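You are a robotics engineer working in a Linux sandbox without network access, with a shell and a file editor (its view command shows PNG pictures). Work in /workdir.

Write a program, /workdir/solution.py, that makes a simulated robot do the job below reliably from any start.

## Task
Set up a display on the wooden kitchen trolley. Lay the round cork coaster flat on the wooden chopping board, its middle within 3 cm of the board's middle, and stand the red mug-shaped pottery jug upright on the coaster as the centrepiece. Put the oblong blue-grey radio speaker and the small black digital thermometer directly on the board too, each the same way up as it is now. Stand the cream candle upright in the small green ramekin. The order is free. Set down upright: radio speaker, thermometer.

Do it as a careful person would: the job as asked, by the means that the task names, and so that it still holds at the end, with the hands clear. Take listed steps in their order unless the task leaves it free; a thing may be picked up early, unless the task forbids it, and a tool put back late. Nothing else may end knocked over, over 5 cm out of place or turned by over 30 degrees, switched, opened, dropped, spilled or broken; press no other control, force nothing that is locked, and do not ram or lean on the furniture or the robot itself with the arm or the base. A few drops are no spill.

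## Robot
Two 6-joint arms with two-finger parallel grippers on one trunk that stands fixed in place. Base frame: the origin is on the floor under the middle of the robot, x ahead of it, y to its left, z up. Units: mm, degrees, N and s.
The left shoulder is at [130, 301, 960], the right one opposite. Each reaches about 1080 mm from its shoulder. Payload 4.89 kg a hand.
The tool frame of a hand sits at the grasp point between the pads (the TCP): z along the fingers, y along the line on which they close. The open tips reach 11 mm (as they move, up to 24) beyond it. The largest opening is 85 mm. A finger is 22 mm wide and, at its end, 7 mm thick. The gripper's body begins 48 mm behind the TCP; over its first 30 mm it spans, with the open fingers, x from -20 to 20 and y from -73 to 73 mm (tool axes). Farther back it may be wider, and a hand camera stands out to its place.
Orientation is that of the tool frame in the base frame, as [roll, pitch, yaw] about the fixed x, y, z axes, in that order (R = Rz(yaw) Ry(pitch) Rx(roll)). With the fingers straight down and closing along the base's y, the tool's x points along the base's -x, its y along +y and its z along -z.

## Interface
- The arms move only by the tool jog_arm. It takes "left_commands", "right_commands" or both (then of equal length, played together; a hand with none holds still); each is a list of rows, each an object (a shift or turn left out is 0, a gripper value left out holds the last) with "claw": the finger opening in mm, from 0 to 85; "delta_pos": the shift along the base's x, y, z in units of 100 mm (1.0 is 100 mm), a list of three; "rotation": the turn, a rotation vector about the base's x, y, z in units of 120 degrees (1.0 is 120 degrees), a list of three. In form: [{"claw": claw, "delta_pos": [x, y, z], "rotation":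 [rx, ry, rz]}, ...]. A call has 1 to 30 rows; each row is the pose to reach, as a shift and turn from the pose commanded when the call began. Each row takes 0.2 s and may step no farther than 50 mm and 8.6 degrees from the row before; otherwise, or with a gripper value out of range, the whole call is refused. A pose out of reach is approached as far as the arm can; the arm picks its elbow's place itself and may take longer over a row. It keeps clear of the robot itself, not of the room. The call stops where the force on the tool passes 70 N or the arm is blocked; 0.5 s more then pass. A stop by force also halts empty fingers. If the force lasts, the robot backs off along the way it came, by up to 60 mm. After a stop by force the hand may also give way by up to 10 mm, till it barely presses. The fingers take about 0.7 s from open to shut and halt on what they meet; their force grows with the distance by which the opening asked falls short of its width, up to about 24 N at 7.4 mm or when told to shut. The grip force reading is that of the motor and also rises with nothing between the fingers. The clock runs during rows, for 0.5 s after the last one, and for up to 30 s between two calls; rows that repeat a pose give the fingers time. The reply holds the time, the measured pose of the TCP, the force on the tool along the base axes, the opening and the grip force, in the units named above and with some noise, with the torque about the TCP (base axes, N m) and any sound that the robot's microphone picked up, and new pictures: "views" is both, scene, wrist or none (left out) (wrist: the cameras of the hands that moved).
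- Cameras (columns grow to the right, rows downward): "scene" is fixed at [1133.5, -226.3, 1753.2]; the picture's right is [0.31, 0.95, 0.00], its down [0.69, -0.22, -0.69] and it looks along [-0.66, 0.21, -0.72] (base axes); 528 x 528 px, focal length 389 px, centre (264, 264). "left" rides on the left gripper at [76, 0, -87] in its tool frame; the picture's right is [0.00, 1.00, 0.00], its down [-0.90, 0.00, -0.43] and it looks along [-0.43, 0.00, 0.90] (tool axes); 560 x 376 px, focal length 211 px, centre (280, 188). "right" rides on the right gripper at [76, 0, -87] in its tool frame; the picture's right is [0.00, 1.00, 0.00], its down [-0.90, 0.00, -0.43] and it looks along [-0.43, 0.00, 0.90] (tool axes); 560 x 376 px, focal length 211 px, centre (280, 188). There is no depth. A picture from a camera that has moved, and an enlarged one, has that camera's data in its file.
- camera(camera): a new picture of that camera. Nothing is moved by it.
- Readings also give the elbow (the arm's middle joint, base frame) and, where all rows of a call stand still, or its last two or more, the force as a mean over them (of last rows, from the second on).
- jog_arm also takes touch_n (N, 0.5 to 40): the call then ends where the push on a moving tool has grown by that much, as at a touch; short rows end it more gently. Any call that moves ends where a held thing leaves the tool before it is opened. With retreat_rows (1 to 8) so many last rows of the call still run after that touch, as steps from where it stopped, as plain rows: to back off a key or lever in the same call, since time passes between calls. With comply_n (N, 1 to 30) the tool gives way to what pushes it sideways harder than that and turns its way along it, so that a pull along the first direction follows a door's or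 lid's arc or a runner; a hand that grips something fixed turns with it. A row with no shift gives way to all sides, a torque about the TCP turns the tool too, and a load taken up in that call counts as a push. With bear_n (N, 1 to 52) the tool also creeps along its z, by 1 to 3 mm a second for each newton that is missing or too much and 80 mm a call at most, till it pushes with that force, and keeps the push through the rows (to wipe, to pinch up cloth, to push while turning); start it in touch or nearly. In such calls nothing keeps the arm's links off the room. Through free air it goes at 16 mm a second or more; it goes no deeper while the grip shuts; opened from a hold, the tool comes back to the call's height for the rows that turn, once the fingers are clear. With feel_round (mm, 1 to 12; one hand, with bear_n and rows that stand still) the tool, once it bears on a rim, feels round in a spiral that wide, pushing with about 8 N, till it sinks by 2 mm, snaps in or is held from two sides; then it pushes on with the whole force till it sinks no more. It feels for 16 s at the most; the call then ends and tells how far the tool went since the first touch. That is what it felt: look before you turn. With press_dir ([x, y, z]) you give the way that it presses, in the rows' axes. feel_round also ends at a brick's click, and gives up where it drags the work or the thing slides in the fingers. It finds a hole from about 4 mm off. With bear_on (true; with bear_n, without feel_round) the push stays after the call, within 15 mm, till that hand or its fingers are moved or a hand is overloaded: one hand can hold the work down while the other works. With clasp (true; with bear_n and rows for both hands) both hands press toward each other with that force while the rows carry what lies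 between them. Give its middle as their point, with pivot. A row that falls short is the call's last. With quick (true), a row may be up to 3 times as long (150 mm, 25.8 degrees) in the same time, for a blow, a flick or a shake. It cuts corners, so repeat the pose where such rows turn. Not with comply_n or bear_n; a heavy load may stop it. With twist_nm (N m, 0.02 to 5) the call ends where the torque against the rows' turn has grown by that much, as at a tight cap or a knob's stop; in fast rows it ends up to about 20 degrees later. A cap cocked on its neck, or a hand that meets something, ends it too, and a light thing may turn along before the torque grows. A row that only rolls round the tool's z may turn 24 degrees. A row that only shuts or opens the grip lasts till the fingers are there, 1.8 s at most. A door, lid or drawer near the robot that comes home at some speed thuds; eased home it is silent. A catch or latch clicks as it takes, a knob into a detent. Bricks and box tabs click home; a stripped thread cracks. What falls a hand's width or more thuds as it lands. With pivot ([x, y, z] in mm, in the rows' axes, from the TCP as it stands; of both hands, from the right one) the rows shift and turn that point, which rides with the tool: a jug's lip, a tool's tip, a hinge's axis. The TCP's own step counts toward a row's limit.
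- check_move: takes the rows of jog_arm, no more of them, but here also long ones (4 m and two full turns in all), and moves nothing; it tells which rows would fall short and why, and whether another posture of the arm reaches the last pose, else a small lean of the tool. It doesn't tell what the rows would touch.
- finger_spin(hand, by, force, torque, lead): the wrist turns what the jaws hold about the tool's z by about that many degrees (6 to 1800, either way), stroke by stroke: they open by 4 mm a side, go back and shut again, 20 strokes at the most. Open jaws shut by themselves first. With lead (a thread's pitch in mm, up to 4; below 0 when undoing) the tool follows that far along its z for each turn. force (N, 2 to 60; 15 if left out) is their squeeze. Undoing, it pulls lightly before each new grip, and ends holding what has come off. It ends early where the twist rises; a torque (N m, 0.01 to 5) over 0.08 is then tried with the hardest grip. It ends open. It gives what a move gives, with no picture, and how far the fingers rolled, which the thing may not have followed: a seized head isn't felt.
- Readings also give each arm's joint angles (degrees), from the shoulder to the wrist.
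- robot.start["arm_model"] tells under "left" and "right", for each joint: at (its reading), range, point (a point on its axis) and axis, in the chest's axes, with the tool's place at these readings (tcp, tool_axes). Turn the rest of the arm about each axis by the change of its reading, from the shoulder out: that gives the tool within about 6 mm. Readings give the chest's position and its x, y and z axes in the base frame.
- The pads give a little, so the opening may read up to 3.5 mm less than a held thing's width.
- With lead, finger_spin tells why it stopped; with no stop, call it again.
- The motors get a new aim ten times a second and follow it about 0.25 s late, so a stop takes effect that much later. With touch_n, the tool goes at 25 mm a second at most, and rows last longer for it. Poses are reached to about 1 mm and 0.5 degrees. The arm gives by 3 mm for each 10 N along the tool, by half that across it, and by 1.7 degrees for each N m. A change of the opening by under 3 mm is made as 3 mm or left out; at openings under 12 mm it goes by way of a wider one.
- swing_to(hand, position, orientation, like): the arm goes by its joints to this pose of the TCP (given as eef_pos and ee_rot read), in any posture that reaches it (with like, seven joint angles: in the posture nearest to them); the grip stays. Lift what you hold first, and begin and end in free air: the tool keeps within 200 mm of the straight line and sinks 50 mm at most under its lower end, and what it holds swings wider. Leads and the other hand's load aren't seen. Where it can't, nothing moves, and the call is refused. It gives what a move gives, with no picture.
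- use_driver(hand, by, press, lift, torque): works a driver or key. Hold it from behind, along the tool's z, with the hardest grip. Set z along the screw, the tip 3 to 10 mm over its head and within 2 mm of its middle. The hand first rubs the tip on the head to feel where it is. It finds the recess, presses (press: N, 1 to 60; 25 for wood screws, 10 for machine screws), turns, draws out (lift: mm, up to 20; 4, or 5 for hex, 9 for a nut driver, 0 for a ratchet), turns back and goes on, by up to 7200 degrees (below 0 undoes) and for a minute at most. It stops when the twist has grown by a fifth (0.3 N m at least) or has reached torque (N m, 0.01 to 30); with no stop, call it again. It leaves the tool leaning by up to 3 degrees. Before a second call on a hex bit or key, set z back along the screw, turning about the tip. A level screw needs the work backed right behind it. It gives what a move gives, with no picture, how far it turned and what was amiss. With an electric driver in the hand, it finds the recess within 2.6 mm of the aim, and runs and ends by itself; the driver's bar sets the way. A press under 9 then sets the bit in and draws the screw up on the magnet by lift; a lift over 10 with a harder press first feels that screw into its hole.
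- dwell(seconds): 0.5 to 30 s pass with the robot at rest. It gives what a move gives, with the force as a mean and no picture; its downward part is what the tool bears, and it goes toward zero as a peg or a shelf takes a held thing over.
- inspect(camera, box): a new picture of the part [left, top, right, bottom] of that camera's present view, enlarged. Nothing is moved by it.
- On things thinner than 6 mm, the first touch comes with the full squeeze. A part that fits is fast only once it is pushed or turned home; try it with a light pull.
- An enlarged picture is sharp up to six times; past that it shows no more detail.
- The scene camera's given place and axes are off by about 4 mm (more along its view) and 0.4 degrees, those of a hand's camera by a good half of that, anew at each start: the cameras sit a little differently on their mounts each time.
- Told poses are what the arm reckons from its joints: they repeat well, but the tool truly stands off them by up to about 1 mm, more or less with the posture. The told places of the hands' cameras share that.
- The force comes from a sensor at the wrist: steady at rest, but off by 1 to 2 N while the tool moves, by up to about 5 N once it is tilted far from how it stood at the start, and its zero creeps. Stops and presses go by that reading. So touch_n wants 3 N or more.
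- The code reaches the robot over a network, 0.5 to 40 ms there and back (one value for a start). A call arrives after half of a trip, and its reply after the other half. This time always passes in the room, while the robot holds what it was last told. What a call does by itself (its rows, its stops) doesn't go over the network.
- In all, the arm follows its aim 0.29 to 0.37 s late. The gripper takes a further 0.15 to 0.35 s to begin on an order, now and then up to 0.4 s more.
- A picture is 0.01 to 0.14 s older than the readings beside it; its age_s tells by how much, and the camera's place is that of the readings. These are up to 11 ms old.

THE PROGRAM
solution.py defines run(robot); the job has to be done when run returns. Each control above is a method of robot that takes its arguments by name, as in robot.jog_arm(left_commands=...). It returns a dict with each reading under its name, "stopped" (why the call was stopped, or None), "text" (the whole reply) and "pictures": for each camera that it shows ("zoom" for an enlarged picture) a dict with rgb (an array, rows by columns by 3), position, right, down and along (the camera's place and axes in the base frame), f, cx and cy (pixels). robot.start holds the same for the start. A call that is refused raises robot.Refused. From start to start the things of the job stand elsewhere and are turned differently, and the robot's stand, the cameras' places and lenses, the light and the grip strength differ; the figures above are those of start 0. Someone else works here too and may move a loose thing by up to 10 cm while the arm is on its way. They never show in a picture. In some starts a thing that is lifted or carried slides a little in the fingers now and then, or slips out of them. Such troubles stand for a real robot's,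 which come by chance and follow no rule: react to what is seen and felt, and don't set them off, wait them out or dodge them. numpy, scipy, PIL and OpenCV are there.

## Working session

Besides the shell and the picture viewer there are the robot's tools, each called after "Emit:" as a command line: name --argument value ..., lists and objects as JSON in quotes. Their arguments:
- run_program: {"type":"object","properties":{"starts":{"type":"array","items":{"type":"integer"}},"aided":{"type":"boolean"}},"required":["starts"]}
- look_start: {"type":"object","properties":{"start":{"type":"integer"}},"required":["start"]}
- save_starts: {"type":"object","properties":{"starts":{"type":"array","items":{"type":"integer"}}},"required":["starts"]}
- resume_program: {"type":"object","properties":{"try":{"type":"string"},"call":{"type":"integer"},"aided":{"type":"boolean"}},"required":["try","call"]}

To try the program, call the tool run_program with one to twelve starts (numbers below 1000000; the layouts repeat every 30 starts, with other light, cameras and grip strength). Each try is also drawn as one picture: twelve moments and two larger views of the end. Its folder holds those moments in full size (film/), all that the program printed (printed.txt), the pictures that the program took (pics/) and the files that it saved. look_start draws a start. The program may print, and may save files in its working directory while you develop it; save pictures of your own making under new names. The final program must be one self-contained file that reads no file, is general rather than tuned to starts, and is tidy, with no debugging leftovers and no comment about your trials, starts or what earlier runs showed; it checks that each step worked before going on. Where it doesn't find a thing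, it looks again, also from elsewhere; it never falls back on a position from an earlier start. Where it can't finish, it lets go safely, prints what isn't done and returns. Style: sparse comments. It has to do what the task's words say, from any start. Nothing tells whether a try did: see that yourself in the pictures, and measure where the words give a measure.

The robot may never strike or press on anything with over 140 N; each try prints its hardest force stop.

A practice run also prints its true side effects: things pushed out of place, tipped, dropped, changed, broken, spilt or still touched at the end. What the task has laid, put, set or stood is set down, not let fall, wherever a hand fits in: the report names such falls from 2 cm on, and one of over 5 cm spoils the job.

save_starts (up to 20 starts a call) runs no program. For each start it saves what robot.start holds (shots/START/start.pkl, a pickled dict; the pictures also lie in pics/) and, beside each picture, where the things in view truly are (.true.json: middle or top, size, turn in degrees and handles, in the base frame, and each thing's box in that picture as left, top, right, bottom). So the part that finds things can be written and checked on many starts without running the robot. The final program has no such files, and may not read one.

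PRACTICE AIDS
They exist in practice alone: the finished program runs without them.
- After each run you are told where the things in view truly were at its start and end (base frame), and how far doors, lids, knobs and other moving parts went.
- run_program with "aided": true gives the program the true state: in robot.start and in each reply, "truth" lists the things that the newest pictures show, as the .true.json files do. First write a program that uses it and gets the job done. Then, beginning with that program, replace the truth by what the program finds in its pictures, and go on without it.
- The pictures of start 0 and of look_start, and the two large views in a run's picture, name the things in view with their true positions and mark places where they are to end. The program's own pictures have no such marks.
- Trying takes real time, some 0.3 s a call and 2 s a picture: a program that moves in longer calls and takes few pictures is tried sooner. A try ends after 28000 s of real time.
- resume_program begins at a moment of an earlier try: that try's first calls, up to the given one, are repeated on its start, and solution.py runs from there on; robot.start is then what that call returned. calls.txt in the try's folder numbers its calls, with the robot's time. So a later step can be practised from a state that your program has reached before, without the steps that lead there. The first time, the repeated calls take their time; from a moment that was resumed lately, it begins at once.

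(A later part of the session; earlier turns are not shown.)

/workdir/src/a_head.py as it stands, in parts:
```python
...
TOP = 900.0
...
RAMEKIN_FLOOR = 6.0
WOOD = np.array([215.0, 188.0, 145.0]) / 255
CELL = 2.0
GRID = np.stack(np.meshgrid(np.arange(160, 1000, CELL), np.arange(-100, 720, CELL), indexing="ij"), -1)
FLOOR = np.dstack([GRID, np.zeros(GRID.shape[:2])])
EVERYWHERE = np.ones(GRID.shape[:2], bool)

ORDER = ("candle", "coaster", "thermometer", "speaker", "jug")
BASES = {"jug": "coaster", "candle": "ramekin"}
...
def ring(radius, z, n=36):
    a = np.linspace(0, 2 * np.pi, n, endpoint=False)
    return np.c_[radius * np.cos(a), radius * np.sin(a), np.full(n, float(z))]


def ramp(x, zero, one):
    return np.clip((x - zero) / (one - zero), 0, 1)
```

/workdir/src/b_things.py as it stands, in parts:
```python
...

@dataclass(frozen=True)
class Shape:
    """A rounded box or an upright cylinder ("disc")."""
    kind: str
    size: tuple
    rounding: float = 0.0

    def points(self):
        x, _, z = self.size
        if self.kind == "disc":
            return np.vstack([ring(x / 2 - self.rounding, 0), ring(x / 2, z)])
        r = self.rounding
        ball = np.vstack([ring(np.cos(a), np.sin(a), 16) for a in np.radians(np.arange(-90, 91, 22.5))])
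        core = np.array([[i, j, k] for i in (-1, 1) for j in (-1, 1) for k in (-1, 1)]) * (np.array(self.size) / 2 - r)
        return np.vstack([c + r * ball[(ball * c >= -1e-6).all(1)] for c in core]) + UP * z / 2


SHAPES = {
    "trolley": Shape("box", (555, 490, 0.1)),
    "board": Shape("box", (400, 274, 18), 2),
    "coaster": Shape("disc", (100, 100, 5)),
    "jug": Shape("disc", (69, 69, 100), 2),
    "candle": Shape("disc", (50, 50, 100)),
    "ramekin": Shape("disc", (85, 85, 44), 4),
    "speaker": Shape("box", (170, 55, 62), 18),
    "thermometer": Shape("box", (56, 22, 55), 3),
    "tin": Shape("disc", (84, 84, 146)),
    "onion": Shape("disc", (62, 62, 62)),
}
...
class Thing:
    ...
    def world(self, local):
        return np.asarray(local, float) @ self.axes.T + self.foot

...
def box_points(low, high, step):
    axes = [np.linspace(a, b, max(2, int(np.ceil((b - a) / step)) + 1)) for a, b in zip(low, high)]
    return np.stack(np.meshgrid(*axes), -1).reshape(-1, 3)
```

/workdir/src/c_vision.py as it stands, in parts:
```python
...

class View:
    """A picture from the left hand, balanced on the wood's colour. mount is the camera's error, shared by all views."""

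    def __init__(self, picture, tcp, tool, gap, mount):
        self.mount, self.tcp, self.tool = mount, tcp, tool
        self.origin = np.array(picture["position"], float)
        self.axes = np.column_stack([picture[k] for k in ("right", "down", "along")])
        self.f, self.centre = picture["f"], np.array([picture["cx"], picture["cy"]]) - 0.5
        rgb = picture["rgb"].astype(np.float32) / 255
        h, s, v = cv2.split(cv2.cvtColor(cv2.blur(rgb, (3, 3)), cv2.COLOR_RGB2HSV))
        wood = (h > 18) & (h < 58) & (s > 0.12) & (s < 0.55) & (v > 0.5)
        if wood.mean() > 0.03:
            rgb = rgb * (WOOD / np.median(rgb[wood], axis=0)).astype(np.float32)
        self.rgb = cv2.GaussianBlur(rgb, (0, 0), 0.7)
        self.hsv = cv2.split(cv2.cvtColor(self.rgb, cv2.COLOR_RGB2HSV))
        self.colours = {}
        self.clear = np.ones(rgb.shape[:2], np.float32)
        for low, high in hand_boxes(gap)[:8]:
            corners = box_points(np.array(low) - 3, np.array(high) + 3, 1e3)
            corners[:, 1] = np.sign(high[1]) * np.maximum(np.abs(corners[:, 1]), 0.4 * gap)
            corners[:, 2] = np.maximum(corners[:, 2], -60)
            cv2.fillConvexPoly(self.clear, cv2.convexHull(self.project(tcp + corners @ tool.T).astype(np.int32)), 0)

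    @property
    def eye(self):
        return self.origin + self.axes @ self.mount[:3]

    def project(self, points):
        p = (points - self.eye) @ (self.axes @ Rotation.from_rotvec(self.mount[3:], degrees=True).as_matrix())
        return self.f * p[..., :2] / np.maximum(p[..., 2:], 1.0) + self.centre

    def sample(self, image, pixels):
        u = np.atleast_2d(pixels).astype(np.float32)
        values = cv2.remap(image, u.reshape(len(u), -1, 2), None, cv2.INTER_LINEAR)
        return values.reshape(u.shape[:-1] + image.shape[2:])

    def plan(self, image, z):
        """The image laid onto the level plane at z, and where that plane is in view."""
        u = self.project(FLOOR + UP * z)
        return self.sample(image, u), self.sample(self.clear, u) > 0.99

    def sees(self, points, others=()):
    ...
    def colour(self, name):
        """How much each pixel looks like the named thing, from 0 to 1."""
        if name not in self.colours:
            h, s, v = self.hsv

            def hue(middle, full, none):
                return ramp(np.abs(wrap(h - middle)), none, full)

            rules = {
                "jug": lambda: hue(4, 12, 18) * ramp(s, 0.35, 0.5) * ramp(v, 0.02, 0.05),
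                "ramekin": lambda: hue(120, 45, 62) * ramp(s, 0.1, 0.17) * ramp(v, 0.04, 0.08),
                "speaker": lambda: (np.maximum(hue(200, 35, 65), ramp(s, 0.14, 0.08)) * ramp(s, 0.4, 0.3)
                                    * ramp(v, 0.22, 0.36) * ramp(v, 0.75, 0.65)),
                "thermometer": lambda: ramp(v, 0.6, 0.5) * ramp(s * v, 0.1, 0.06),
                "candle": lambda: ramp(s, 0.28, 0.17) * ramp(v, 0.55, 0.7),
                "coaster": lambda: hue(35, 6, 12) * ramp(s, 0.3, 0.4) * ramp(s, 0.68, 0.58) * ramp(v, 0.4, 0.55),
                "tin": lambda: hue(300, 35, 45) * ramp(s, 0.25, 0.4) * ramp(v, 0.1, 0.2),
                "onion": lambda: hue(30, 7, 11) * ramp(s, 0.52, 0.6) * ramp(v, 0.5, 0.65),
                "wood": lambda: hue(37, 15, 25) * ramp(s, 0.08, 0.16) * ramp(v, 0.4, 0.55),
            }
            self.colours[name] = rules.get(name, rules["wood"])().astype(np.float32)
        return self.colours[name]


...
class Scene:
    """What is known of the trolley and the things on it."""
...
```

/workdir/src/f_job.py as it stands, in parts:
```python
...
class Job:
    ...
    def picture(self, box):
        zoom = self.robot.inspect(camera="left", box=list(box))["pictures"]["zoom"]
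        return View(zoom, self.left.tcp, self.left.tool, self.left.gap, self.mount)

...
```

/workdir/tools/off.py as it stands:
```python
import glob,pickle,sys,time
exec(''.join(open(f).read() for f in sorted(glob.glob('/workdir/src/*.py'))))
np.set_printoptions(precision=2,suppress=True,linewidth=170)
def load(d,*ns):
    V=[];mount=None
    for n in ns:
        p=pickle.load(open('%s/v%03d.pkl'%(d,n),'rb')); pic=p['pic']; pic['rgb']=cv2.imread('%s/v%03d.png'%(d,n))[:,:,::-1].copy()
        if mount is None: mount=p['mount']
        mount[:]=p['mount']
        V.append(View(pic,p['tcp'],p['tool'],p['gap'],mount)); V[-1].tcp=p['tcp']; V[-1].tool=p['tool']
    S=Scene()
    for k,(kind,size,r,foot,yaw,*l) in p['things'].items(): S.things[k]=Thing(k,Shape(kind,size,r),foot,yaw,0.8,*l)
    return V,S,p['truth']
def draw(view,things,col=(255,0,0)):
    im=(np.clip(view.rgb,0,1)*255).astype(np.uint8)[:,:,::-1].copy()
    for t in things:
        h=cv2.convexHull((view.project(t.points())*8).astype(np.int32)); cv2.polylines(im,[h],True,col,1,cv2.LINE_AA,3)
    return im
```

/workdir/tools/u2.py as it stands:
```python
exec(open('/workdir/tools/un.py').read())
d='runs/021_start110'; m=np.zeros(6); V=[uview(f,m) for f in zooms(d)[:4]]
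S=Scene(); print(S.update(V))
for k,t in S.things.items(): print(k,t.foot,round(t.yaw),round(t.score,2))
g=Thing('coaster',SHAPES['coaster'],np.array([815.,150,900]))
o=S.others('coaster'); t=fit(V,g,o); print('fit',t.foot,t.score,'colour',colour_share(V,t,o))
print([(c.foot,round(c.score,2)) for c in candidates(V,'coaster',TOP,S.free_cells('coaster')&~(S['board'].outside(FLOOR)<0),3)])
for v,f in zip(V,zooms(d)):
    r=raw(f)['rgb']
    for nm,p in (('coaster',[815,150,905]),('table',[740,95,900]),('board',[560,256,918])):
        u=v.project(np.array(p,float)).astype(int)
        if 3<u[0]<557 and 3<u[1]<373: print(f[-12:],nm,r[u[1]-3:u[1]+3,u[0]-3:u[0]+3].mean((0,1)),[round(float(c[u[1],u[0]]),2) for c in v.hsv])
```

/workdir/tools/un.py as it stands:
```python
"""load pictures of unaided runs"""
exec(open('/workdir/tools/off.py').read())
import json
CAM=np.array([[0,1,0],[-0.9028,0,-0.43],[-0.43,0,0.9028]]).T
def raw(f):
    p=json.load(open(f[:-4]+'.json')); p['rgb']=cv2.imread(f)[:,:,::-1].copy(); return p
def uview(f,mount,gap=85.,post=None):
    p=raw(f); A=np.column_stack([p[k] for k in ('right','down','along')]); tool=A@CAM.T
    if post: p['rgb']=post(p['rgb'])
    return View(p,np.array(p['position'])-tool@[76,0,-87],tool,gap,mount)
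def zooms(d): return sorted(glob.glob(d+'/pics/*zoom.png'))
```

View /workdir/out/a.png

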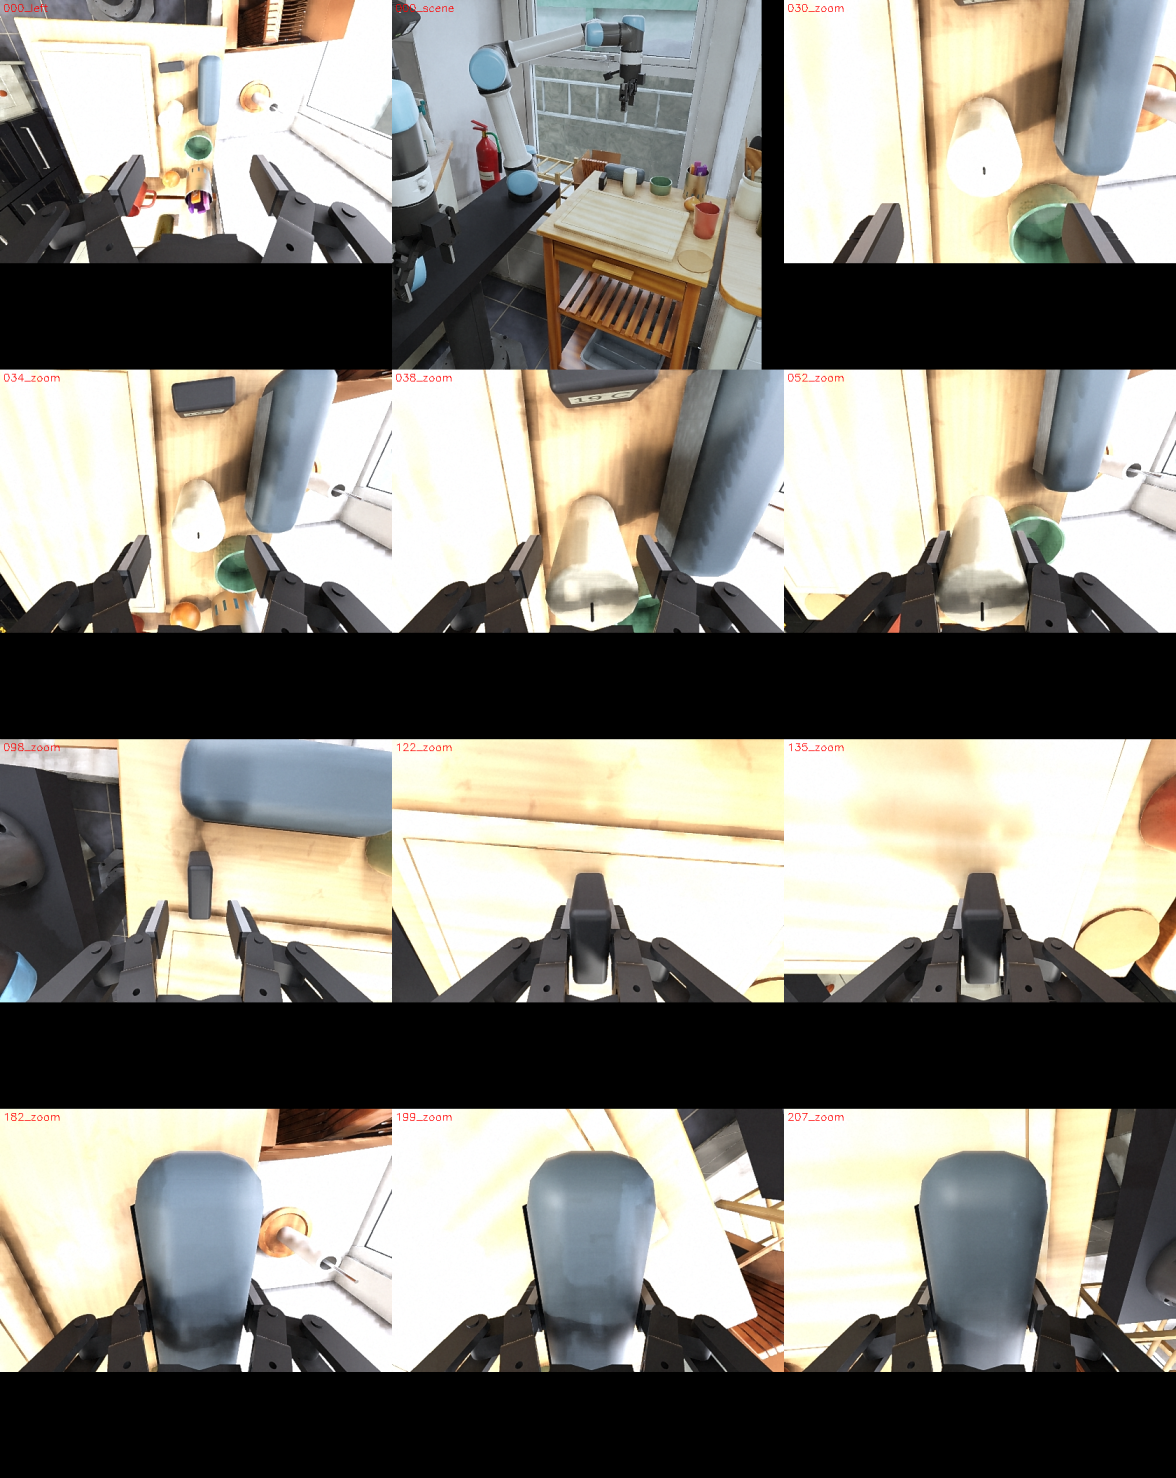

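Emit:
save_starts --starts '[200,201,202,203,204,205,206,207,208,209,210,211,212,213,214,215,216,217,218,219]'

```text
shots/200: start.pkl, pics/000_scene.true.json, pics/000_right.true.json, pics/000_left.true.json
shots/201: start.pkl, pics/000_scene.true.json, pics/000_right.true.json, pics/000_left.true.json
shots/202: start.pkl, pics/000_scene.true.json, pics/000_right.true.json, pics/000_left.true.json
shots/203: start.pkl, pics/000_scene.true.json, pics/000_right.true.json, pics/000_left.true.json
shots/204: start.pkl, pics/000_scene.true.json, pics/000_right.true.json, pics/000_left.true.json
shots/205: start.pkl, pics/000_scene.true.json, pics/000_right.true.json, pics/000_left.true.json
shots/206: start.pkl, pics/000_scene.true.json, pics/000_right.true.json, pics/000_left.true.json
shots/207: start.pkl, pics/000_scene.true.json, pics/000_right.true.json, pics/000_left.true.json
shots/208: start.pkl, pics/000_scene.true.json, pics/000_right.true.json, pics/000_left.true.json
shots/209: start.pkl, pics/000_scene.true.json, pics/000_right.true.json, pics/000_left.true.json
shots/210: start.pkl, pics/000_scene.true.json, pics/000_right.true.json, pics/000_left.true.json
shots/211: start.pkl, pics/000_scene.true.json, pics/000_right.true.json, pics/000_left.true.json
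shots/212: start.pkl, pics/000_scene.true.json, pics/000_right.true.json, pics/000_left.true.json
shots/213: start.pkl, pics/000_scene.true.json, pics/000_right.true.json, pics/000_left.true.json
shots/214: start.pkl, pics/000_scene.true.json, pics/000_right.true.json, pics/000_left.true.json
shots/215: start.pkl, pics/000_scene.true.json, pics/000_right.true.json, pics/000_left.true.json
shots/216: start.pkl, pics/000_scene.true.json, pics/000_right.true.json, pics/000_left.true.json
shots/217: start.pkl, pics/000_scene.true.json, pics/000_right.true.json, pics/000_left.true.json
shots/218: start.pkl, pics/000_scene.true.json, pics/000_right.true.json, pics/000_left.true.json
shots/219: start.pkl, pics/000_scene.true.json, pics/000_right.true.json, pics/000_left.true.json
```

```bash
cd /workdir; ls shots | tr '\n' ' '; ls shots/200 shots/200/pics
```

```text
0 1 10 11 12 13 14 15 16 17 18 19 2 20 200 201 202 203 204 205 206 207 208 209 21 210 211 212 213 214 215 216 217 218 219 22 23 24 25 26 27 28 29 3 30 31 32 33 34 35 36 37 38 39 4 5 6 7 8 9 shots/200:
pics
start.pkl

shots/200/pics:
000_left.json
000_left.png
000_left.true.json
000_right.json
000_right.png
000_right.true.json
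000_scene.json
000_scene.png
000_scene.true.json
```

Emit:
save_starts --starts '[220,221,222,223,224,225,226,227,228,229,230,231,232,233,234,235,236,237,238,239]'

```text
shots/220: start.pkl, pics/000_scene.true.json, pics/000_right.true.json, pics/000_left.true.json
shots/221: start.pkl, pics/000_scene.true.json, pics/000_right.true.json, pics/000_left.true.json
shots/222: start.pkl, pics/000_scene.true.json, pics/000_right.true.json, pics/000_left.true.json
shots/223: start.pkl, pics/000_scene.true.json, pics/000_right.true.json, pics/000_left.true.json
shots/224: start.pkl, pics/000_scene.true.json, pics/000_right.true.json, pics/000_left.true.json
shots/225: start.pkl, pics/000_scene.true.json, pics/000_right.true.json, pics/000_left.true.json
shots/226: start.pkl, pics/000_scene.true.json, pics/000_right.true.json, pics/000_left.true.json
shots/227: start.pkl, pics/000_scene.true.json, pics/000_right.true.json, pics/000_left.true.json
shots/228: start.pkl, pics/000_scene.true.json, pics/000_right.true.json, pics/000_left.true.json
shots/229: start.pkl, pics/000_scene.true.json, pics/000_right.true.json, pics/000_left.true.json
shots/230: start.pkl, pics/000_scene.true.json, pics/000_right.true.json, pics/000_left.true.json
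shots/231: start.pkl, pics/000_scene.true.json, pics/000_right.true.json, pics/000_left.true.json
shots/232: start.pkl, pics/000_scene.true.json, pics/000_right.true.json, pics/000_left.true.json
shots/233: start.pkl, pics/000_scene.true.json, pics/000_right.true.json, pics/000_left.true.json
shots/234: start.pkl, pics/000_scene.true.json, pics/000_right.true.json, pics/000_left.true.json
shots/235: start.pkl, pics/000_scene.true.json, pics/000_right.true.json, pics/000_left.true.json
shots/236: start.pkl, pics/000_scene.true.json, pics/000_right.true.json, pics/000_left.true.json
shots/237: start.pkl, pics/000_scene.true.json, pics/000_right.true.json, pics/000_left.true.json
shots/238: start.pkl, pics/000_scene.true.json, pics/000_right.true.json, pics/000_left.true.json
shots/239: start.pkl, pics/000_scene.true.json, pics/000_right.true.json, pics/000_left.true.json
```

Emit:
save_starts --starts '[240,241,242,243,244,245,246,247,248,249,250,251,252,253,254,255,256,257,258,259]'

```text
shots/240: start.pkl, pics/000_scene.true.json, pics/000_right.true.json, pics/000_left.true.json
shots/241: start.pkl, pics/000_scene.true.json, pics/000_right.true.json, pics/000_left.true.json
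shots/242: start.pkl, pics/000_scene.true.json, pics/000_right.true.json, pics/000_left.true.json
shots/243: start.pkl, pics/000_scene.true.json, pics/000_right.true.json, pics/000_left.true.json
shots/244: start.pkl, pics/000_scene.true.json, pics/000_right.true.json, pics/000_left.true.json
shots/245: start.pkl, pics/000_scene.true.json, pics/000_right.true.json, pics/000_left.true.json
shots/246: start.pkl, pics/000_scene.true.json, pics/000_right.true.json, pics/000_left.true.json
shots/247: start.pkl, pics/000_scene.true.json, pics/000_right.true.json, pics/000_left.true.json
shots/248: start.pkl, pics/000_scene.true.json, pics/000_right.true.json, pics/000_left.true.json
shots/249: start.pkl, pics/000_scene.true.json, pics/000_right.true.json, pics/000_left.true.json
shots/250: start.pkl, pics/000_scene.true.json, pics/000_right.true.json, pics/000_left.true.json
shots/251: start.pkl, pics/000_scene.true.json, pics/000_right.true.json, pics/000_left.true.json
shots/252: start.pkl, pics/000_scene.true.json, pics/000_right.true.json, pics/000_left.true.json
shots/253: start.pkl, pics/000_scene.true.json, pics/000_right.true.json, pics/000_left.true.json
shots/254: start.pkl, pics/000_scene.true.json, pics/000_right.true.json, pics/000_left.true.json
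shots/255: start.pkl, pics/000_scene.true.json, pics/000_right.true.json, pics/000_left.true.json
shots/256: start.pkl, pics/000_scene.true.json, pics/000_right.true.json, pics/000_left.true.json
shots/257: start.pkl, pics/000_scene.true.json, pics/000_right.true.json, pics/000_left.true.json
shots/258: start.pkl, pics/000_scene.true.json, pics/000_right.true.json, pics/000_left.true.json
shots/259: start.pkl, pics/000_scene.true.json, pics/000_right.true.json, pics/000_left.true.json
```

Emit:
save_starts --starts '[260,261,262,263,264,265,266,267,268,269,270,271,272,273,274,275,276,277,278,279]'

```text
shots/260: start.pkl, pics/000_scene.true.json, pics/000_right.true.json, pics/000_left.true.json
shots/261: start.pkl, pics/000_scene.true.json, pics/000_right.true.json, pics/000_left.true.json
shots/262: start.pkl, pics/000_scene.true.json, pics/000_right.true.json, pics/000_left.true.json
shots/263: start.pkl, pics/000_scene.true.json, pics/000_right.true.json, pics/000_left.true.json
shots/264: start.pkl, pics/000_scene.true.json, pics/000_right.true.json, pics/000_left.true.json
shots/265: start.pkl, pics/000_scene.true.json, pics/000_right.true.json, pics/000_left.true.json
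shots/266: start.pkl, pics/000_scene.true.json, pics/000_right.true.json, pics/000_left.true.json
shots/267: start.pkl, pics/000_scene.true.json, pics/000_right.true.json, pics/000_left.true.json
shots/268: start.pkl, pics/000_scene.true.json, pics/000_right.true.json, pics/000_left.true.json
shots/269: start.pkl, pics/000_scene.true.json, pics/000_right.true.json, pics/000_left.true.json
shots/270: start.pkl, pics/000_scene.true.json, pics/000_right.true.json, pics/000_left.true.json
shots/271: start.pkl, pics/000_scene.true.json, pics/000_right.true.json, pics/000_left.true.json
shots/272: start.pkl, pics/000_scene.true.json, pics/000_right.true.json, pics/000_left.true.json
shots/273: start.pkl, pics/000_scene.true.json, pics/000_right.true.json, pics/000_left.true.json
shots/274: start.pkl, pics/000_scene.true.json, pics/000_right.true.json, pics/000_left.true.json
shots/275: start.pkl, pics/000_scene.true.json, pics/000_right.true.json, pics/000_left.true.json
shots/276: start.pkl, pics/000_scene.true.json, pics/000_right.true.json, pics/000_left.true.json
shots/277: start.pkl, pics/000_scene.true.json, pics/000_right.true.json, pics/000_left.true.json
shots/278: start.pkl, pics/000_scene.true.json, pics/000_right.true.json, pics/000_left.true.json
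shots/279: start.pkl, pics/000_scene.true.json, pics/000_right.true.json, pics/000_left.true.json
```

Emit:
save_starts --starts '[280,281,282,283,284,285,286,287,288,289,290,291,292,293,294,295,296,297,298,299]'

```text
shots/280: start.pkl, pics/000_scene.true.json, pics/000_right.true.json, pics/000_left.true.json
shots/281: start.pkl, pics/000_scene.true.json, pics/000_right.true.json, pics/000_left.true.json
shots/282: start.pkl, pics/000_scene.true.json, pics/000_right.true.json, pics/000_left.true.json
shots/283: start.pkl, pics/000_scene.true.json, pics/000_right.true.json, pics/000_left.true.json
shots/284: start.pkl, pics/000_scene.true.json, pics/000_right.true.json, pics/000_left.true.json
shots/285: start.pkl, pics/000_scene.true.json, pics/000_right.true.json, pics/000_left.true.json
shots/286: start.pkl, pics/000_scene.true.json, pics/000_right.true.json, pics/000_left.true.json
shots/287: start.pkl, pics/000_scene.true.json, pics/000_right.true.json, pics/000_left.true.json
shots/288: start.pkl, pics/000_scene.true.json, pics/000_right.true.json, pics/000_left.true.json
shots/289: start.pkl, pics/000_scene.true.json, pics/000_right.true.json, pics/000_left.true.json
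shots/290: start.pkl, pics/000_scene.true.json, pics/000_right.true.json, pics/000_left.true.json
shots/291: start.pkl, pics/000_scene.true.json, pics/000_right.true.json, pics/000_left.true.json
shots/292: start.pkl, pics/000_scene.true.json, pics/000_right.true.json, pics/000_left.true.json
shots/293: start.pkl, pics/000_scene.true.json, pics/000_right.true.json, pics/000_left.true.json
shots/294: start.pkl, pics/000_scene.true.json, pics/000_right.true.json, pics/000_left.true.json
shots/295: start.pkl, pics/000_scene.true.json, pics/000_right.true.json, pics/000_left.true.json
shots/296: start.pkl, pics/000_scene.true.json, pics/000_right.true.json, pics/000_left.true.json
shots/297: start.pkl, pics/000_scene.true.json, pics/000_right.true.json, pics/000_left.true.json
shots/298: start.pkl, pics/000_scene.true.json, pics/000_right.true.json, pics/000_left.true.json
shots/299: start.pkl, pics/000_scene.true.json, pics/000_right.true.json, pics/000_left.true.json
```

Emit:
save_starts --starts '[300,301,302,303,304,305,306,307,308,309,310,311,312,313,314,315,316,317,318,319]'

```text
shots/300: start.pkl, pics/000_scene.true.json, pics/000_right.true.json, pics/000_left.true.json
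shots/301: start.pkl, pics/000_scene.true.json, pics/000_right.true.json, pics/000_left.true.json
shots/302: start.pkl, pics/000_scene.true.json, pics/000_right.true.json, pics/000_left.true.json
shots/303: start.pkl, pics/000_scene.true.json, pics/000_right.true.json, pics/000_left.true.json
shots/304: start.pkl, pics/000_scene.true.json, pics/000_right.true.json, pics/000_left.true.json
shots/305: start.pkl, pics/000_scene.true.json, pics/000_right.true.json, pics/000_left.true.json
shots/306: start.pkl, pics/000_scene.true.json, pics/000_right.true.json, pics/000_left.true.json
shots/307: start.pkl, pics/000_scene.true.json, pics/000_right.true.json, pics/000_left.true.json
shots/308: start.pkl, pics/000_scene.true.json, pics/000_right.true.json, pics/000_left.true.json
shots/309: start.pkl, pics/000_scene.true.json, pics/000_right.true.json, pics/000_left.true.json
shots/310: start.pkl, pics/000_scene.true.json, pics/000_right.true.json, pics/000_left.true.json
shots/311: start.pkl, pics/000_scene.true.json, pics/000_right.true.json, pics/000_left.true.json
shots/312: start.pkl, pics/000_scene.true.json, pics/000_right.true.json, pics/000_left.true.json
shots/313: start.pkl, pics/000_scene.true.json, pics/000_right.true.json, pics/000_left.true.json
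shots/314: start.pkl, pics/000_scene.true.json, pics/000_right.true.json, pics/000_left.true.json
shots/315: start.pkl, pics/000_scene.true.json, pics/000_right.true.json, pics/000_left.true.json
shots/316: start.pkl, pics/000_scene.true.json, pics/000_right.true.json, pics/000_left.true.json
shots/317: start.pkl, pics/000_scene.true.json, pics/000_right.true.json, pics/000_left.true.json
shots/318: start.pkl, pics/000_scene.true.json, pics/000_right.true.json, pics/000_left.true.json
shots/319: start.pkl, pics/000_scene.true.json, pics/000_right.true.json, pics/000_left.true.json
```

Emit:
save_starts --starts '[320,321,322,323,324,325,326,327,328,329,330,331,332,333,334,335,336,337,338,339]'

```text
shots/320: start.pkl, pics/000_scene.true.json, pics/000_right.true.json, pics/000_left.true.json
shots/321: start.pkl, pics/000_scene.true.json, pics/000_right.true.json, pics/000_left.true.json
shots/322: start.pkl, pics/000_scene.true.json, pics/000_right.true.json, pics/000_left.true.json
shots/323: start.pkl, pics/000_scene.true.json, pics/000_right.true.json, pics/000_left.true.json
shots/324: start.pkl, pics/000_scene.true.json, pics/000_right.true.json, pics/000_left.true.json
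shots/325: start.pkl, pics/000_scene.true.json, pics/000_right.true.json, pics/000_left.true.json
shots/326: start.pkl, pics/000_scene.true.json, pics/000_right.true.json, pics/000_left.true.json
shots/327: start.pkl, pics/000_scene.true.json, pics/000_right.true.json, pics/000_left.true.json
shots/328: start.pkl, pics/000_scene.true.json, pics/000_right.true.json, pics/000_left.true.json
shots/329: start.pkl, pics/000_scene.true.json, pics/000_right.true.json, pics/000_left.true.json
shots/330: start.pkl, pics/000_scene.true.json, pics/000_right.true.json, pics/000_left.true.json
shots/331: start.pkl, pics/000_scene.true.json, pics/000_right.true.json, pics/000_left.true.json
shots/332: start.pkl, pics/000_scene.true.json, pics/000_right.true.json, pics/000_left.true.json
shots/333: start.pkl, pics/000_scene.true.json, pics/000_right.true.json, pics/000_left.true.json
shots/334: start.pkl, pics/000_scene.true.json, pics/000_right.true.json, pics/000_left.true.json
shots/335: start.pkl, pics/000_scene.true.json, pics/000_right.true.json, pics/000_left.true.json
shots/336: start.pkl, pics/000_scene.true.json, pics/000_right.true.json, pics/000_left.true.json
shots/337: start.pkl, pics/000_scene.true.json, pics/000_right.true.json, pics/000_left.true.json
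shots/338: start.pkl, pics/000_scene.true.json, pics/000_right.true.json, pics/000_left.true.json
shots/339: start.pkl, pics/000_scene.true.json, pics/000_right.true.json, pics/000_left.true.json
```

Emit:
save_starts --starts '[340,341,342,343,344,345,346,347,348,349,350,351,352,353,354,355,356,357,358,359]'

```text
shots/340: start.pkl, pics/000_scene.true.json, pics/000_right.true.json, pics/000_left.true.json
shots/341: start.pkl, pics/000_scene.true.json, pics/000_right.true.json, pics/000_left.true.json
shots/342: start.pkl, pics/000_scene.true.json, pics/000_right.true.json, pics/000_left.true.json
shots/343: start.pkl, pics/000_scene.true.json, pics/000_right.true.json, pics/000_left.true.json
shots/344: start.pkl, pics/000_scene.true.json, pics/000_right.true.json, pics/000_left.true.json
shots/345: start.pkl, pics/000_scene.true.json, pics/000_right.true.json, pics/000_left.true.json
shots/346: start.pkl, pics/000_scene.true.json, pics/000_right.true.json, pics/000_left.true.json
shots/347: start.pkl, pics/000_scene.true.json, pics/000_right.true.json, pics/000_left.true.json
shots/348: start.pkl, pics/000_scene.true.json, pics/000_right.true.json, pics/000_left.true.json
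shots/349: start.pkl, pics/000_scene.true.json, pics/000_right.true.json, pics/000_left.true.json
shots/350: start.pkl, pics/000_scene.true.json, pics/000_right.true.json, pics/000_left.true.json
shots/351: start.pkl, pics/000_scene.true.json, pics/000_right.true.json, pics/000_left.true.json
shots/352: start.pkl, pics/000_scene.true.json, pics/000_right.true.json, pics/000_left.true.json
shots/353: start.pkl, pics/000_scene.true.json, pics/000_right.true.json, pics/000_left.true.json
shots/354: start.pkl, pics/000_scene.true.json, pics/000_right.true.json, pics/000_left.true.json
shots/355: start.pkl, pics/000_scene.true.json, pics/000_right.true.json, pics/000_left.true.json
shots/356: start.pkl, pics/000_scene.true.json, pics/000_right.true.json, pics/000_left.true.json
shots/357: start.pkl, pics/000_scene.true.json, pics/000_right.true.json, pics/000_left.true.json
shots/358: start.pkl, pics/000_scene.true.json, pics/000_right.true.json, pics/000_left.true.json
shots/359: start.pkl, pics/000_scene.true.json, pics/000_right.true.json, pics/000_left.true.json
```

```bash
cd /workdir; cat > tools/u3.py <<'EOF'
exec(open('/workdir/tools/un.py').read())
R=[]
for d in glob.glob('shots/*')+glob.glob('runs/02[0-2]_*'):
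    n=int(d.split('/')[-1].split('start')[-1]); f=d+'/pics/000_left.png'
    T={t['name']:t for t in json.load(open('shots/%d/pics/000_left.true.json'%(n%30)))} if isinstance(json.load(open('shots/0/pics/000_left.true.json')),list) else None
    v=uview(f,np.zeros(6)); r=raw(f)['rgb'].astype(np.float32)
    b=[t for t in (T or {}).values() if t['name']=='chopping board'][0]
    B=Thing('board',SHAPES['board'],np.r_[b['centre'][:2],900.],b['yaw'])
    P=B.world(box_points([-170,-110,18],[170,110,18],10)); P=P[v.sees(P)]
    c=v.sample(r,v.project(P))
    g=r.mean(2); lap=cv2.Laplacian(g,cv2.CV_32F); flat=np.abs(v.sample(lap,v.project(P)))
    sob=np.hypot(cv2.Sobel(g,cv2.CV_32F,1,0),cv2.Sobel(g,cv2.CV_32F,0,1))
    R.append((n,*np.median(c,0),(c[:,2]>250).mean(),np.median(flat),np.percentile(np.abs(lap),99.5)/np.percentile(sob,99.5)))
R=np.array(R); np.save('out/expo.npy',R); print(len(R))
print('pct',[0,1,5,25,50,75,95,99,100]); print(np.percentile(R[:,1:],[0,1,5,25,50,75,95,99,100],axis=0))
for nm,key in (('bright',-R[:,3]-100*R[:,4]),('dark',R[:,2]),('warm',R[:,3]/R[:,1]),('cold',np.where(R[:,1]<250,-R[:,3]/R[:,1],0)),('green',np.where(R[:,1]<250,-R[:,2]/R[:,1],0)),('magenta',R[:,2]/R[:,1]),('grain',-R[:,5]),('blur',R[:,6])):
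    print(nm); print(R[np.argsort(key)[:12 if nm=='bright' else 4]])
EOF
python3 tools/u3.py
```

```text
Traceback (most recent call last):
  File "/workdir/tools/u3.py", line 7, in <module>
    b=[t for t in (T or {}).values() if t['name']=='chopping board'][0]
      ~~~~~~~~~~~~~~~~~~~~~~~~~~~~~~~~~~~~~~~~~~~~~~~~~~~~~~~~~~~~~~^^^
IndexError: list index out of range
```

```bash
cd /workdir && head -c 500 shots/0/pics/000_left.true.json
```

```text
{"time_s": 0.0, "things": [{"name": "cork coaster", "centre": [815.0, 100.0, 902.0], "size": [100.0, 100.0, 5.0], "yaw": 0.0, "tilt": 0, "foot_top_z": [900.0, 905.0], "box": [95, 252, 138, 282]}, {"name": "chopping board", "centre": [559.0, 206.0, 909.0], "size": [400.0, 274.0, 18.0], "yaw": -2.0, "tilt": 0, "foot_top_z": [900.0, 918.0], "box": [0, 51, 207, 254]}, {"name": "pottery jug", "centre": [820.0, 271.0, 950.0], "size": [114.0, 72.0, 100.0], "yaw": 90.0, "tilt": 0, "foot_top_z": [900.0, 
```

```bash
cd /workdir && python3 - <<'EOF'
s=open('tools/u3.py').read()
a=s.index("    T={t"); b=s.index("\n",a)
s=s[:a]+"    T={t['name']:t for c in ('left','scene') for t in json.load(open('shots/%d/pics/000_%s.true.json'%(n%30,c)))['things']}"+s[b:]
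open('tools/u3.py','w').write(s)
EOF
python3 tools/u3.py
```

```text
230
pct [0, 1, 5, 25, 50, 75, 95, 99, 100]
[[193.59 176.19 151.73   0.     0.78   0.1 ]
 [195.39 181.83 159.19   0.     0.86   0.11]
 [202.95 191.63 169.68   0.     0.9    0.12]
 [221.02 209.81 184.86   0.     1.1    0.17]
 [230.71 218.42 193.52   0.     1.5    0.22]
 [241.96 228.11 202.81   0.     1.93   0.28]
 [254.43 241.8  216.33   0.     2.69   0.4 ]
 [254.84 254.12 231.5    0.03   2.98   0.44]
 [254.88 254.78 254.75   1.     3.06   0.45]]
bright
[[110.   254.74 254.78 254.75   1.     0.78   0.3 ]
 [354.   254.47 254.5  243.83   0.33   1.56   0.12]
 [273.   254.68 254.3  232.44   0.03   1.31   0.13]
 [249.   248.34 250.84 229.19   0.02   1.85   0.37]
 [244.   254.46 253.67 227.46   0.     2.08   0.27]
 [269.   214.65 232.7  224.8    0.     1.04   0.39]
 [106.   254.88 244.74 220.13   0.     0.98   0.38]
 [298.   254.84 247.82 219.14   0.     1.21   0.19]
 [ 37.   253.   242.09 218.34   0.     1.93   0.26]
 [277.   253.89 243.93 217.38   0.     0.87   0.19]
 [307.   240.57 237.71 216.82   0.     1.7    0.26]
 [291.   254.6  244.53 216.39   0.     1.29   0.22]]
dark
[[212.   193.59 176.19 151.73   0.     1.4    0.35]
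 [202.   196.   180.92 159.     0.     0.95   0.23]
 [227.   194.25 181.34 161.04   0.     0.96   0.13]
 [308.   202.   183.03 159.67   0.     3.01   0.24]]
warm
[[333.   215.73 186.18 154.48   0.     0.89   0.21]
 [104.   217.   192.85 162.95   0.     1.97   0.17]
 [347.   240.85 212.03 182.22   0.     1.12   0.39]
 [129.   243.91 211.55 184.59   0.     2.48   0.14]]
cold
[[269.   214.65 232.7  224.8    0.     1.04   0.39]
 [302.   215.91 226.32 209.61   0.     0.79   0.13]
 [ 23.   215.84 219.22 202.04   0.     1.05   0.26]
 [249.   248.34 250.84 229.19   0.02   1.85   0.37]]
green
[[269.   214.65 232.7  224.8    0.     1.04   0.39]
 [302.   215.91 226.32 209.61   0.     0.79   0.13]
 [ 23.   215.84 219.22 202.04   0.     1.05   0.26]
 [249.   248.34 250.84 229.19   0.02   1.85   0.37]]
magenta
[[333.   215.73 186.18 154.48   0.     0.89   0.21]
 [129.   243.91 211.55 184.59   0.     2.48   0.14]
 [347.   240.85 212.03 182.22   0.     1.12   0.39]
 [104.   217.   192.85 162.95   0.     1.97   0.17]]
grain
[[116.   218.33 214.93 194.77   0.     3.06   0.21]
 [308.   202.   183.03 159.67   0.     3.01   0.24]
 [328.   242.94 230.7  204.24   0.     3.01   0.24]
 [314.   208.72 200.95 183.04   0.     2.93   0.18]]
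blur
[[ 10.   254.72 243.55 214.37   0.     1.15   0.1 ]
 [242.   222.06 215.45 194.85   0.     0.93   0.1 ]
 [235.   231.83 215.24 190.38   0.     2.     0.11]
 [121.   202.56 191.94 167.22   0.     2.28   0.11]]
```

```bash
cd /workdir && cp -r src src_v3
cat > tools/u4.py <<'EOF'
exec(open('/workdir/tools/off.py').read())
A={k:[] for k in ('coaster','candle','patch1','gain','w')}
for d in sorted(glob.glob('runs/01[5-7]_*')):
    ns=sorted(int(f[-7:-4]) for f in glob.glob(d+'/v*.pkl'))
    V,S,tr=load(d,*ns[:4])
    for n,v in zip(ns,V):
        r=cv2.imread('%s/v%03d.png'%(d,n))[:,:,::-1].astype(np.float32)/255
        for k,z,rad in (('coaster',905,30),('candle',1000,15)):
            P=ring(rad,0)+np.r_[tr[k]['centre'][:2],z]; P=P[v.sees(P)]
            if len(P)>10: A[k].append(np.median(v.sample(v.rgb,v.project(P)),0))
        if n==ns[0]:
            im,ok=v.plan(r,TOP); ok&=np.linalg.norm(GRID-[530,230],axis=-1)<120
            p=np.median(im[ok],0); A['patch1'].append(np.r_[p,ok.sum()/1000]); g=np.median(v.rgb/np.maximum(cv2.GaussianBlur(r,(0,0),0.7),.01),(0,1)); A['gain'].append(g); A['w'].append(p*g)
for k,a in A.items(): print(k); print(np.percentile(a,[0,10,50,90,100],axis=0))
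EOF
python3 tools/u4.py; grep -n "mount" src/*.py tools/dev.py | cut -c1-150; cat tools/tr.py | head -30
```

```text
coaster
[[0.78 0.61 0.39]
 [0.79 0.62 0.41]
 [0.8  0.64 0.42]
 [0.81 0.66 0.45]
 [0.84 0.71 0.5 ]]
candle
[[0.84 0.79 0.68]
 [0.85 0.81 0.71]
 [0.86 0.83 0.74]
 [0.88 0.87 0.81]
 [0.9  0.9  0.86]]
patch1
[[ 0.75  0.7   0.6   9.43]
 [ 0.81  0.78  0.68 10.98]
 [ 0.91  0.86  0.76 11.04]
 [ 1.    0.95  0.84 11.1 ]
 [ 1.    0.99  0.87 11.14]]
gain
[[0.85 0.8  0.76]
 [0.85 0.82 0.77]
 [0.96 0.92 0.84]
 [1.08 1.02 0.93]
 [1.15 1.1  1.03]]
w
[[0.85 0.76 0.6 ]
 [0.85 0.76 0.61]
 [0.86 0.79 0.64]
 [0.88 0.81 0.67]
 [0.89 0.84 0.7 ]]
src/c_vision.py:4:    """A picture from the left hand, balanced on the wood's colour. mount is the camera's error, shared by all views."""
src/c_vision.py:6:    def __init__(self, picture, tcp, tool, gap, mount):
src/c_vision.py:7:        self.mount, self.tcp, self.tool = mount, tcp, tool
src/c_vision.py:28:        return self.origin + self.axes @ self.mount[:3]
src/c_vision.py:31:        p = (points - self.eye) @ (self.axes @ Rotation.from_rotvec(self.mount[3:], degrees=True).as_matrix())
src/c_vision.py:209:    mount = views[0].mount
src/c_vision.py:219:                mount[:] = x[3:]
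src/c_vision.py:228:        x = least_squares(cost, np.r_[0.0, 0.0, 0.0, mount if calibrate else []], max_nfev=12).x
src/f_job.py:9:        self.mount = np.zeros(6)
src/f_job.py:14:        return View(zoom, self.left.tcp, self.left.tool, self.left.gap, self.mount)
tools/dev.py:59:def _vinit(s, picture, tcp, tool, gap, mount, *a, **k):
tools/dev.py:60:    _vi(s, picture, tcp, tool, gap, mount, *a, **k); n = _S['n']
tools/dev.py:64:    _pickle.dump(dict(pic=d, tcp=tcp, tool=tool, gap=gap, mount=mount.copy(), truth=dict(_T),
"""tracker regression on recorded runs: tr.py 'patch' name runs..."""
exec(open('/workdir/tools/off.py').read())
import re,os
from multiprocessing import Pool
def episodes(prefixes):
    out=[]
    for d in sorted(sum([glob.glob('/workdir/runs/%s*'%a) for a in prefixes],[])):
        L=open(d+'/log.txt').read().split('\n'); cur=None
        for i,l in enumerate(L):
            if '/014_' in d:
                if 'REF' in l: name=l.split()[-1]; cur=dict(d=d,name=name,grip=G[1],ref=None,views=[],fresh=True); out.append(cur)
                if 'skip' in l or '  grip' in l: cur=None
                m=re.search(r'(grip) Grip\(turn=([^,]+), width=([^,]+), height=([^,]+), opening=([^,)]+)',l)
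                if m: G=(m[1],[float(m[k]) for k in (2,3,4,5)])
                if 'picture v' in l and cur:
                    if cur['ref'] is None: cur['ref']=int(l.split()[-1][1:])
                    else: cur['views'].append(int(l.split()[-1][1:]))
                continue
            if '> take' in l: name=l.split()[-1]; cur=None; closed=False
            m=re.search(r'grip (\w+) Grip\(turn=(\S+), width=(\S+), height=(\S+), opening=(\S+)\)',l)
            if m: G=(m[1],[float(m[k]) for k in (2,3,4,5)])
            if 'jog l' in l and 'claw=0.0' in l and 'picture v' in L[i+1]+L[i+2]+L[i+3]:
                n=[int(x.split()[-1][1:]) for x in L[i+1:i+4] if 'picture v' in x][0]
                cur=dict(d=d,name=name,grip=grip0,ref=n,views=[]); out.append(cur)
            if '> reach_for' in l: grip0=G[1]
            if 'HAND' in l and cur is not None: cur['views'].append(int(l.split()[0]))
    return out
def setup(e):
    (v,),S,tr=load(e['d'],e['ref']); t=S[e['name']]; a=v.tool[:,1]
    t=replace(t,foot=t.foot-a*(a@(t.foot-v.tcp)),yaw=bearing(v.tool[:,0])-e['grip'][0])
```

```bash
cd /workdir && cat tools/sub.py | head -20; python3 - <<'EOF'
import re
def sub(f,a,b):
    s=open(f).read(); assert s.count(a)==1,(f,a,s.count(a)); open(f,'w').write(s.replace(a,b))
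sub('src/a_head.py','''WOOD = np.array([215.0, 188.0, 145.0]) / 255
''','''WOOD, BOARD_TONE, RAW_BOARD_TONE = np.float32([(0.84, 0.74, 0.57), (0.86, 0.79, 0.64), (0.91, 0.86, 0.76)])
TONES = {"coaster": np.float32([0.8, 0.64, 0.42]), "candle": np.float32([0.86, 0.83, 0.74])}
''')
s=open('src/c_vision.py').read()
a=s.index('class View:'); b=s.index('        self.colours = {}')
s=s[:a]+'''@dataclass
class Camera:
    """The left hand's camera: the error of its mount, and the gains that undo its exposure and colour cast."""
    mount: np.ndarray
    gains: np.ndarray = None


def unclipped(rgb, clipped, tone):
    """Fill in the channels that the camera has clipped, as they would be on a thing of this tone."""
    return rgb + clipped * ((rgb / tone).max(-1, keepdims=True) * tone - rgb)


def hsv(rgb):
    return cv2.split(cv2.cvtColor(rgb, cv2.COLOR_RGB2HSV))


class View:
    """A picture from the left hand, balanced on the wood's colour."""

    def __init__(self, picture, tcp, tool, gap, camera):
        self.mount, self.tcp, self.tool = camera.mount, tcp, tool
        self.origin = np.array(picture["position"], float)
        self.axes = np.column_stack([picture[k] for k in ("right", "down", "along")])
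        self.f, self.centre = picture["f"], np.array([picture["cx"], picture["cy"]]) - 0.5
        raw = cv2.GaussianBlur(picture["rgb"].astype(np.float32) / 255, (0, 0), 0.7)
        self.clipped = ramp(raw, 0.97, 0.99)
@@
'''+s[b:]
s=s.replace('@@\n','')
open('src/c_vision.py','w').write(s)
sub('src/c_vision.py','np.ones(rgb.shape[:2], np.float32)','np.ones(raw.shape[:2], np.float32)')
sub('src/c_vision.py','''.astype(np.int32)), 0)

    @property
    def eye(self):''','''.astype(np.int32)), 0)
        if camera.gains is None:
            plan, valid = self.plan(raw, TOP)
            board = np.median(plan[valid & MIDDLE], axis=0)
            camera.gains = BOARD_TONE / unclipped(board, board > 0.98, RAW_BOARD_TONE)
        self.rgb = raw * camera.gains
        filled = unclipped(self.rgb, self.clipped, WOOD)
        h, s, v = hsv(filled)
        wood = (h > 24) & (h < 52) & (s > 0.2) & (s < 0.6) & (v > 0.5)
        if wood.mean() > 0.03:
            self.rgb *= WOOD / np.median(filled[wood], axis=0)

    @property
    def eye(self):''')
sub('src/c_vision.py','h, s, v = self.hsv\n','h, s, v = hsv(unclipped(self.rgb, self.clipped, TONES.get(name, WOOD)))\n')
sub('src/c_vision.py','''ramp(s, 0.68, 0.58) * ramp(v, 0.4, 0.55),''','''ramp(s, 0.68, 0.58) * ramp(np.abs(v - 0.73), 0.33, 0.2),''')
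sub('src/a_head.py','''EVERYWHERE = np.ones(GRID.shape[:2], bool)
''','''EVERYWHERE = np.ones(GRID.shape[:2], bool)
MIDDLE = np.linalg.norm(GRID - (530, 230), axis=-1) < 120
''')
sub('src/f_job.py','self.mount = np.zeros(6)','self.camera = Camera(np.zeros(6))')
sub('src/f_job.py','self.left.gap, self.mount)','self.left.gap, self.camera)')
sub('tools/dev.py','mount=mount.copy()','mount=mount.mount.copy()')
# offline loaders
s=open('tools/off.py').read()
a=s.index('def load'); b=s.index('    S=Scene()')
s='''import glob,pickle,sys,time,os
exec(''.join(open(f).read() for f in sorted(glob.glob('/workdir/%s/*.py'%os.environ.get('SRC','src')))))
np.set_printoptions(precision=2,suppress=True,linewidth=170)
GAIN=np.array(eval(os.environ.get('GAIN','0'))); CAMS={}
def rawpic(d,n):
    p=pickle.load(open('%s/v%03d.pkl'%(d,n),'rb')); p['pic']['rgb']=cv2.imread('%s/v%03d.png'%(d,n))[:,:,::-1].copy(); return p
def camera(d):
    if d not in CAMS:
        p=rawpic(d,min(int(f[-7:-4]) for f in glob.glob(d+'/v*.pkl'))); k=1.0
        mk=(lambda: Camera(np.zeros(6))) if 'Camera' in globals() else (lambda: np.zeros(6))
        if GAIN.any():
            v=View(p['pic'],p['tcp'],p['tool'],p['gap'],mk()); im,ok=v.plan(p['pic']['rgb'].astype(np.float32)/255,TOP)
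            k=GAIN*[0.91,0.86,0.76]/np.median(im[ok&(np.linalg.norm(GRID-[530,230],axis=-1)<120)],0)
            p['pic']['rgb']=np.clip(p['pic']['rgb']*k,0,255).astype(np.uint8)
        c=mk(); View(p['pic'],p['tcp'],p['tool'],p['gap'],c); CAMS[d]=(k,getattr(c,'gains',None))
    return CAMS[d]
def load(d,*ns):
    V=[];mount=None; k,gains=camera(d)
    for n in ns:
        p=rawpic(d,n); pic=p['pic']; pic['rgb']=np.clip(pic['rgb']*k,0,255).astype(np.uint8)
        if mount is None: mount=p['mount']
        mount[:]=p['mount']
        V.append(View(pic,p['tcp'],p['tool'],p['gap'],mount if gains is None else Camera(mount,gains)))
'''+s[b:]
open('tools/off.py','w').write(s)
EOF
sed -i 's/m=np.zeros(6)/m=Camera(np.zeros(6))/; s/for c in v.hsv/for c in hsv(unclipped(v.rgb,v.clipped,TONES["coaster"]))/' tools/u2.py; python3 tools/u2.py
```

```text
def sub(p,*pairs):
    s=open(p).read()
    for a,b in pairs:
        assert s.count(a)==1,(p,a,s.count(a)); s=s.replace(a,b)
    open(p,'w').write(s)
def between(p,a,b):
    s=open(p).read(); i=s.index(a); return s[i:s.index(b,i)]
True
board [557.33 255.26 900.  ] -2 0.84
trolley [591.08 330.35 900.  ] -2 0.66
jug [819.17 299.76 900.  ] 93 0.67
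ramekin [625.76 519.05 900.  ] 0 0.98
speaker [467.71 543.48 900.  ] -1 0.7
candle [518.2  449.13 900.  ] 0 0.6
thermometer [407.01 454.41 900.  ] 95 0.69
coaster [812.98 149.62 900.  ] 0 0.82
tin [752. 518. 900.] 0 0.4
onion [758. 424. 900.] 0 0.44
fit [812.98 149.64 900.  ] 0.9547356788457251 colour 0.8597705
[(array([812., 150., 900.]), 0.9), (array([824., 486., 900.]), 0.37), (array([808., 130., 900.]), 0.37)]
007_zoom.png board [254.64 254.39 254.53] [34.74, 0.47, 1.09]
010_zoom.png coaster [254.47 253.92 185.39] [34.74, 0.47, 0.8]
010_zoom.png table [254.36 254.33 254.17] [34.74, 0.47, 1.09]
010_zoom.png board [254.58 254.69 254.67] [34.74, 0.47, 1.09]
012_zoom.png coaster [254.64 245.92 175.92] [34.31, 0.47, 0.79]
012_zoom.png table [254.61 254.47 254.33] [34.74, 0.47, 1.13]
012_zoom.png board [254.67 254.56 254.36] [34.74, 0.47, 1.12]
016_zoom.png board [254.78 254.64 254.64] [34.74, 0.47, 1.19]
```

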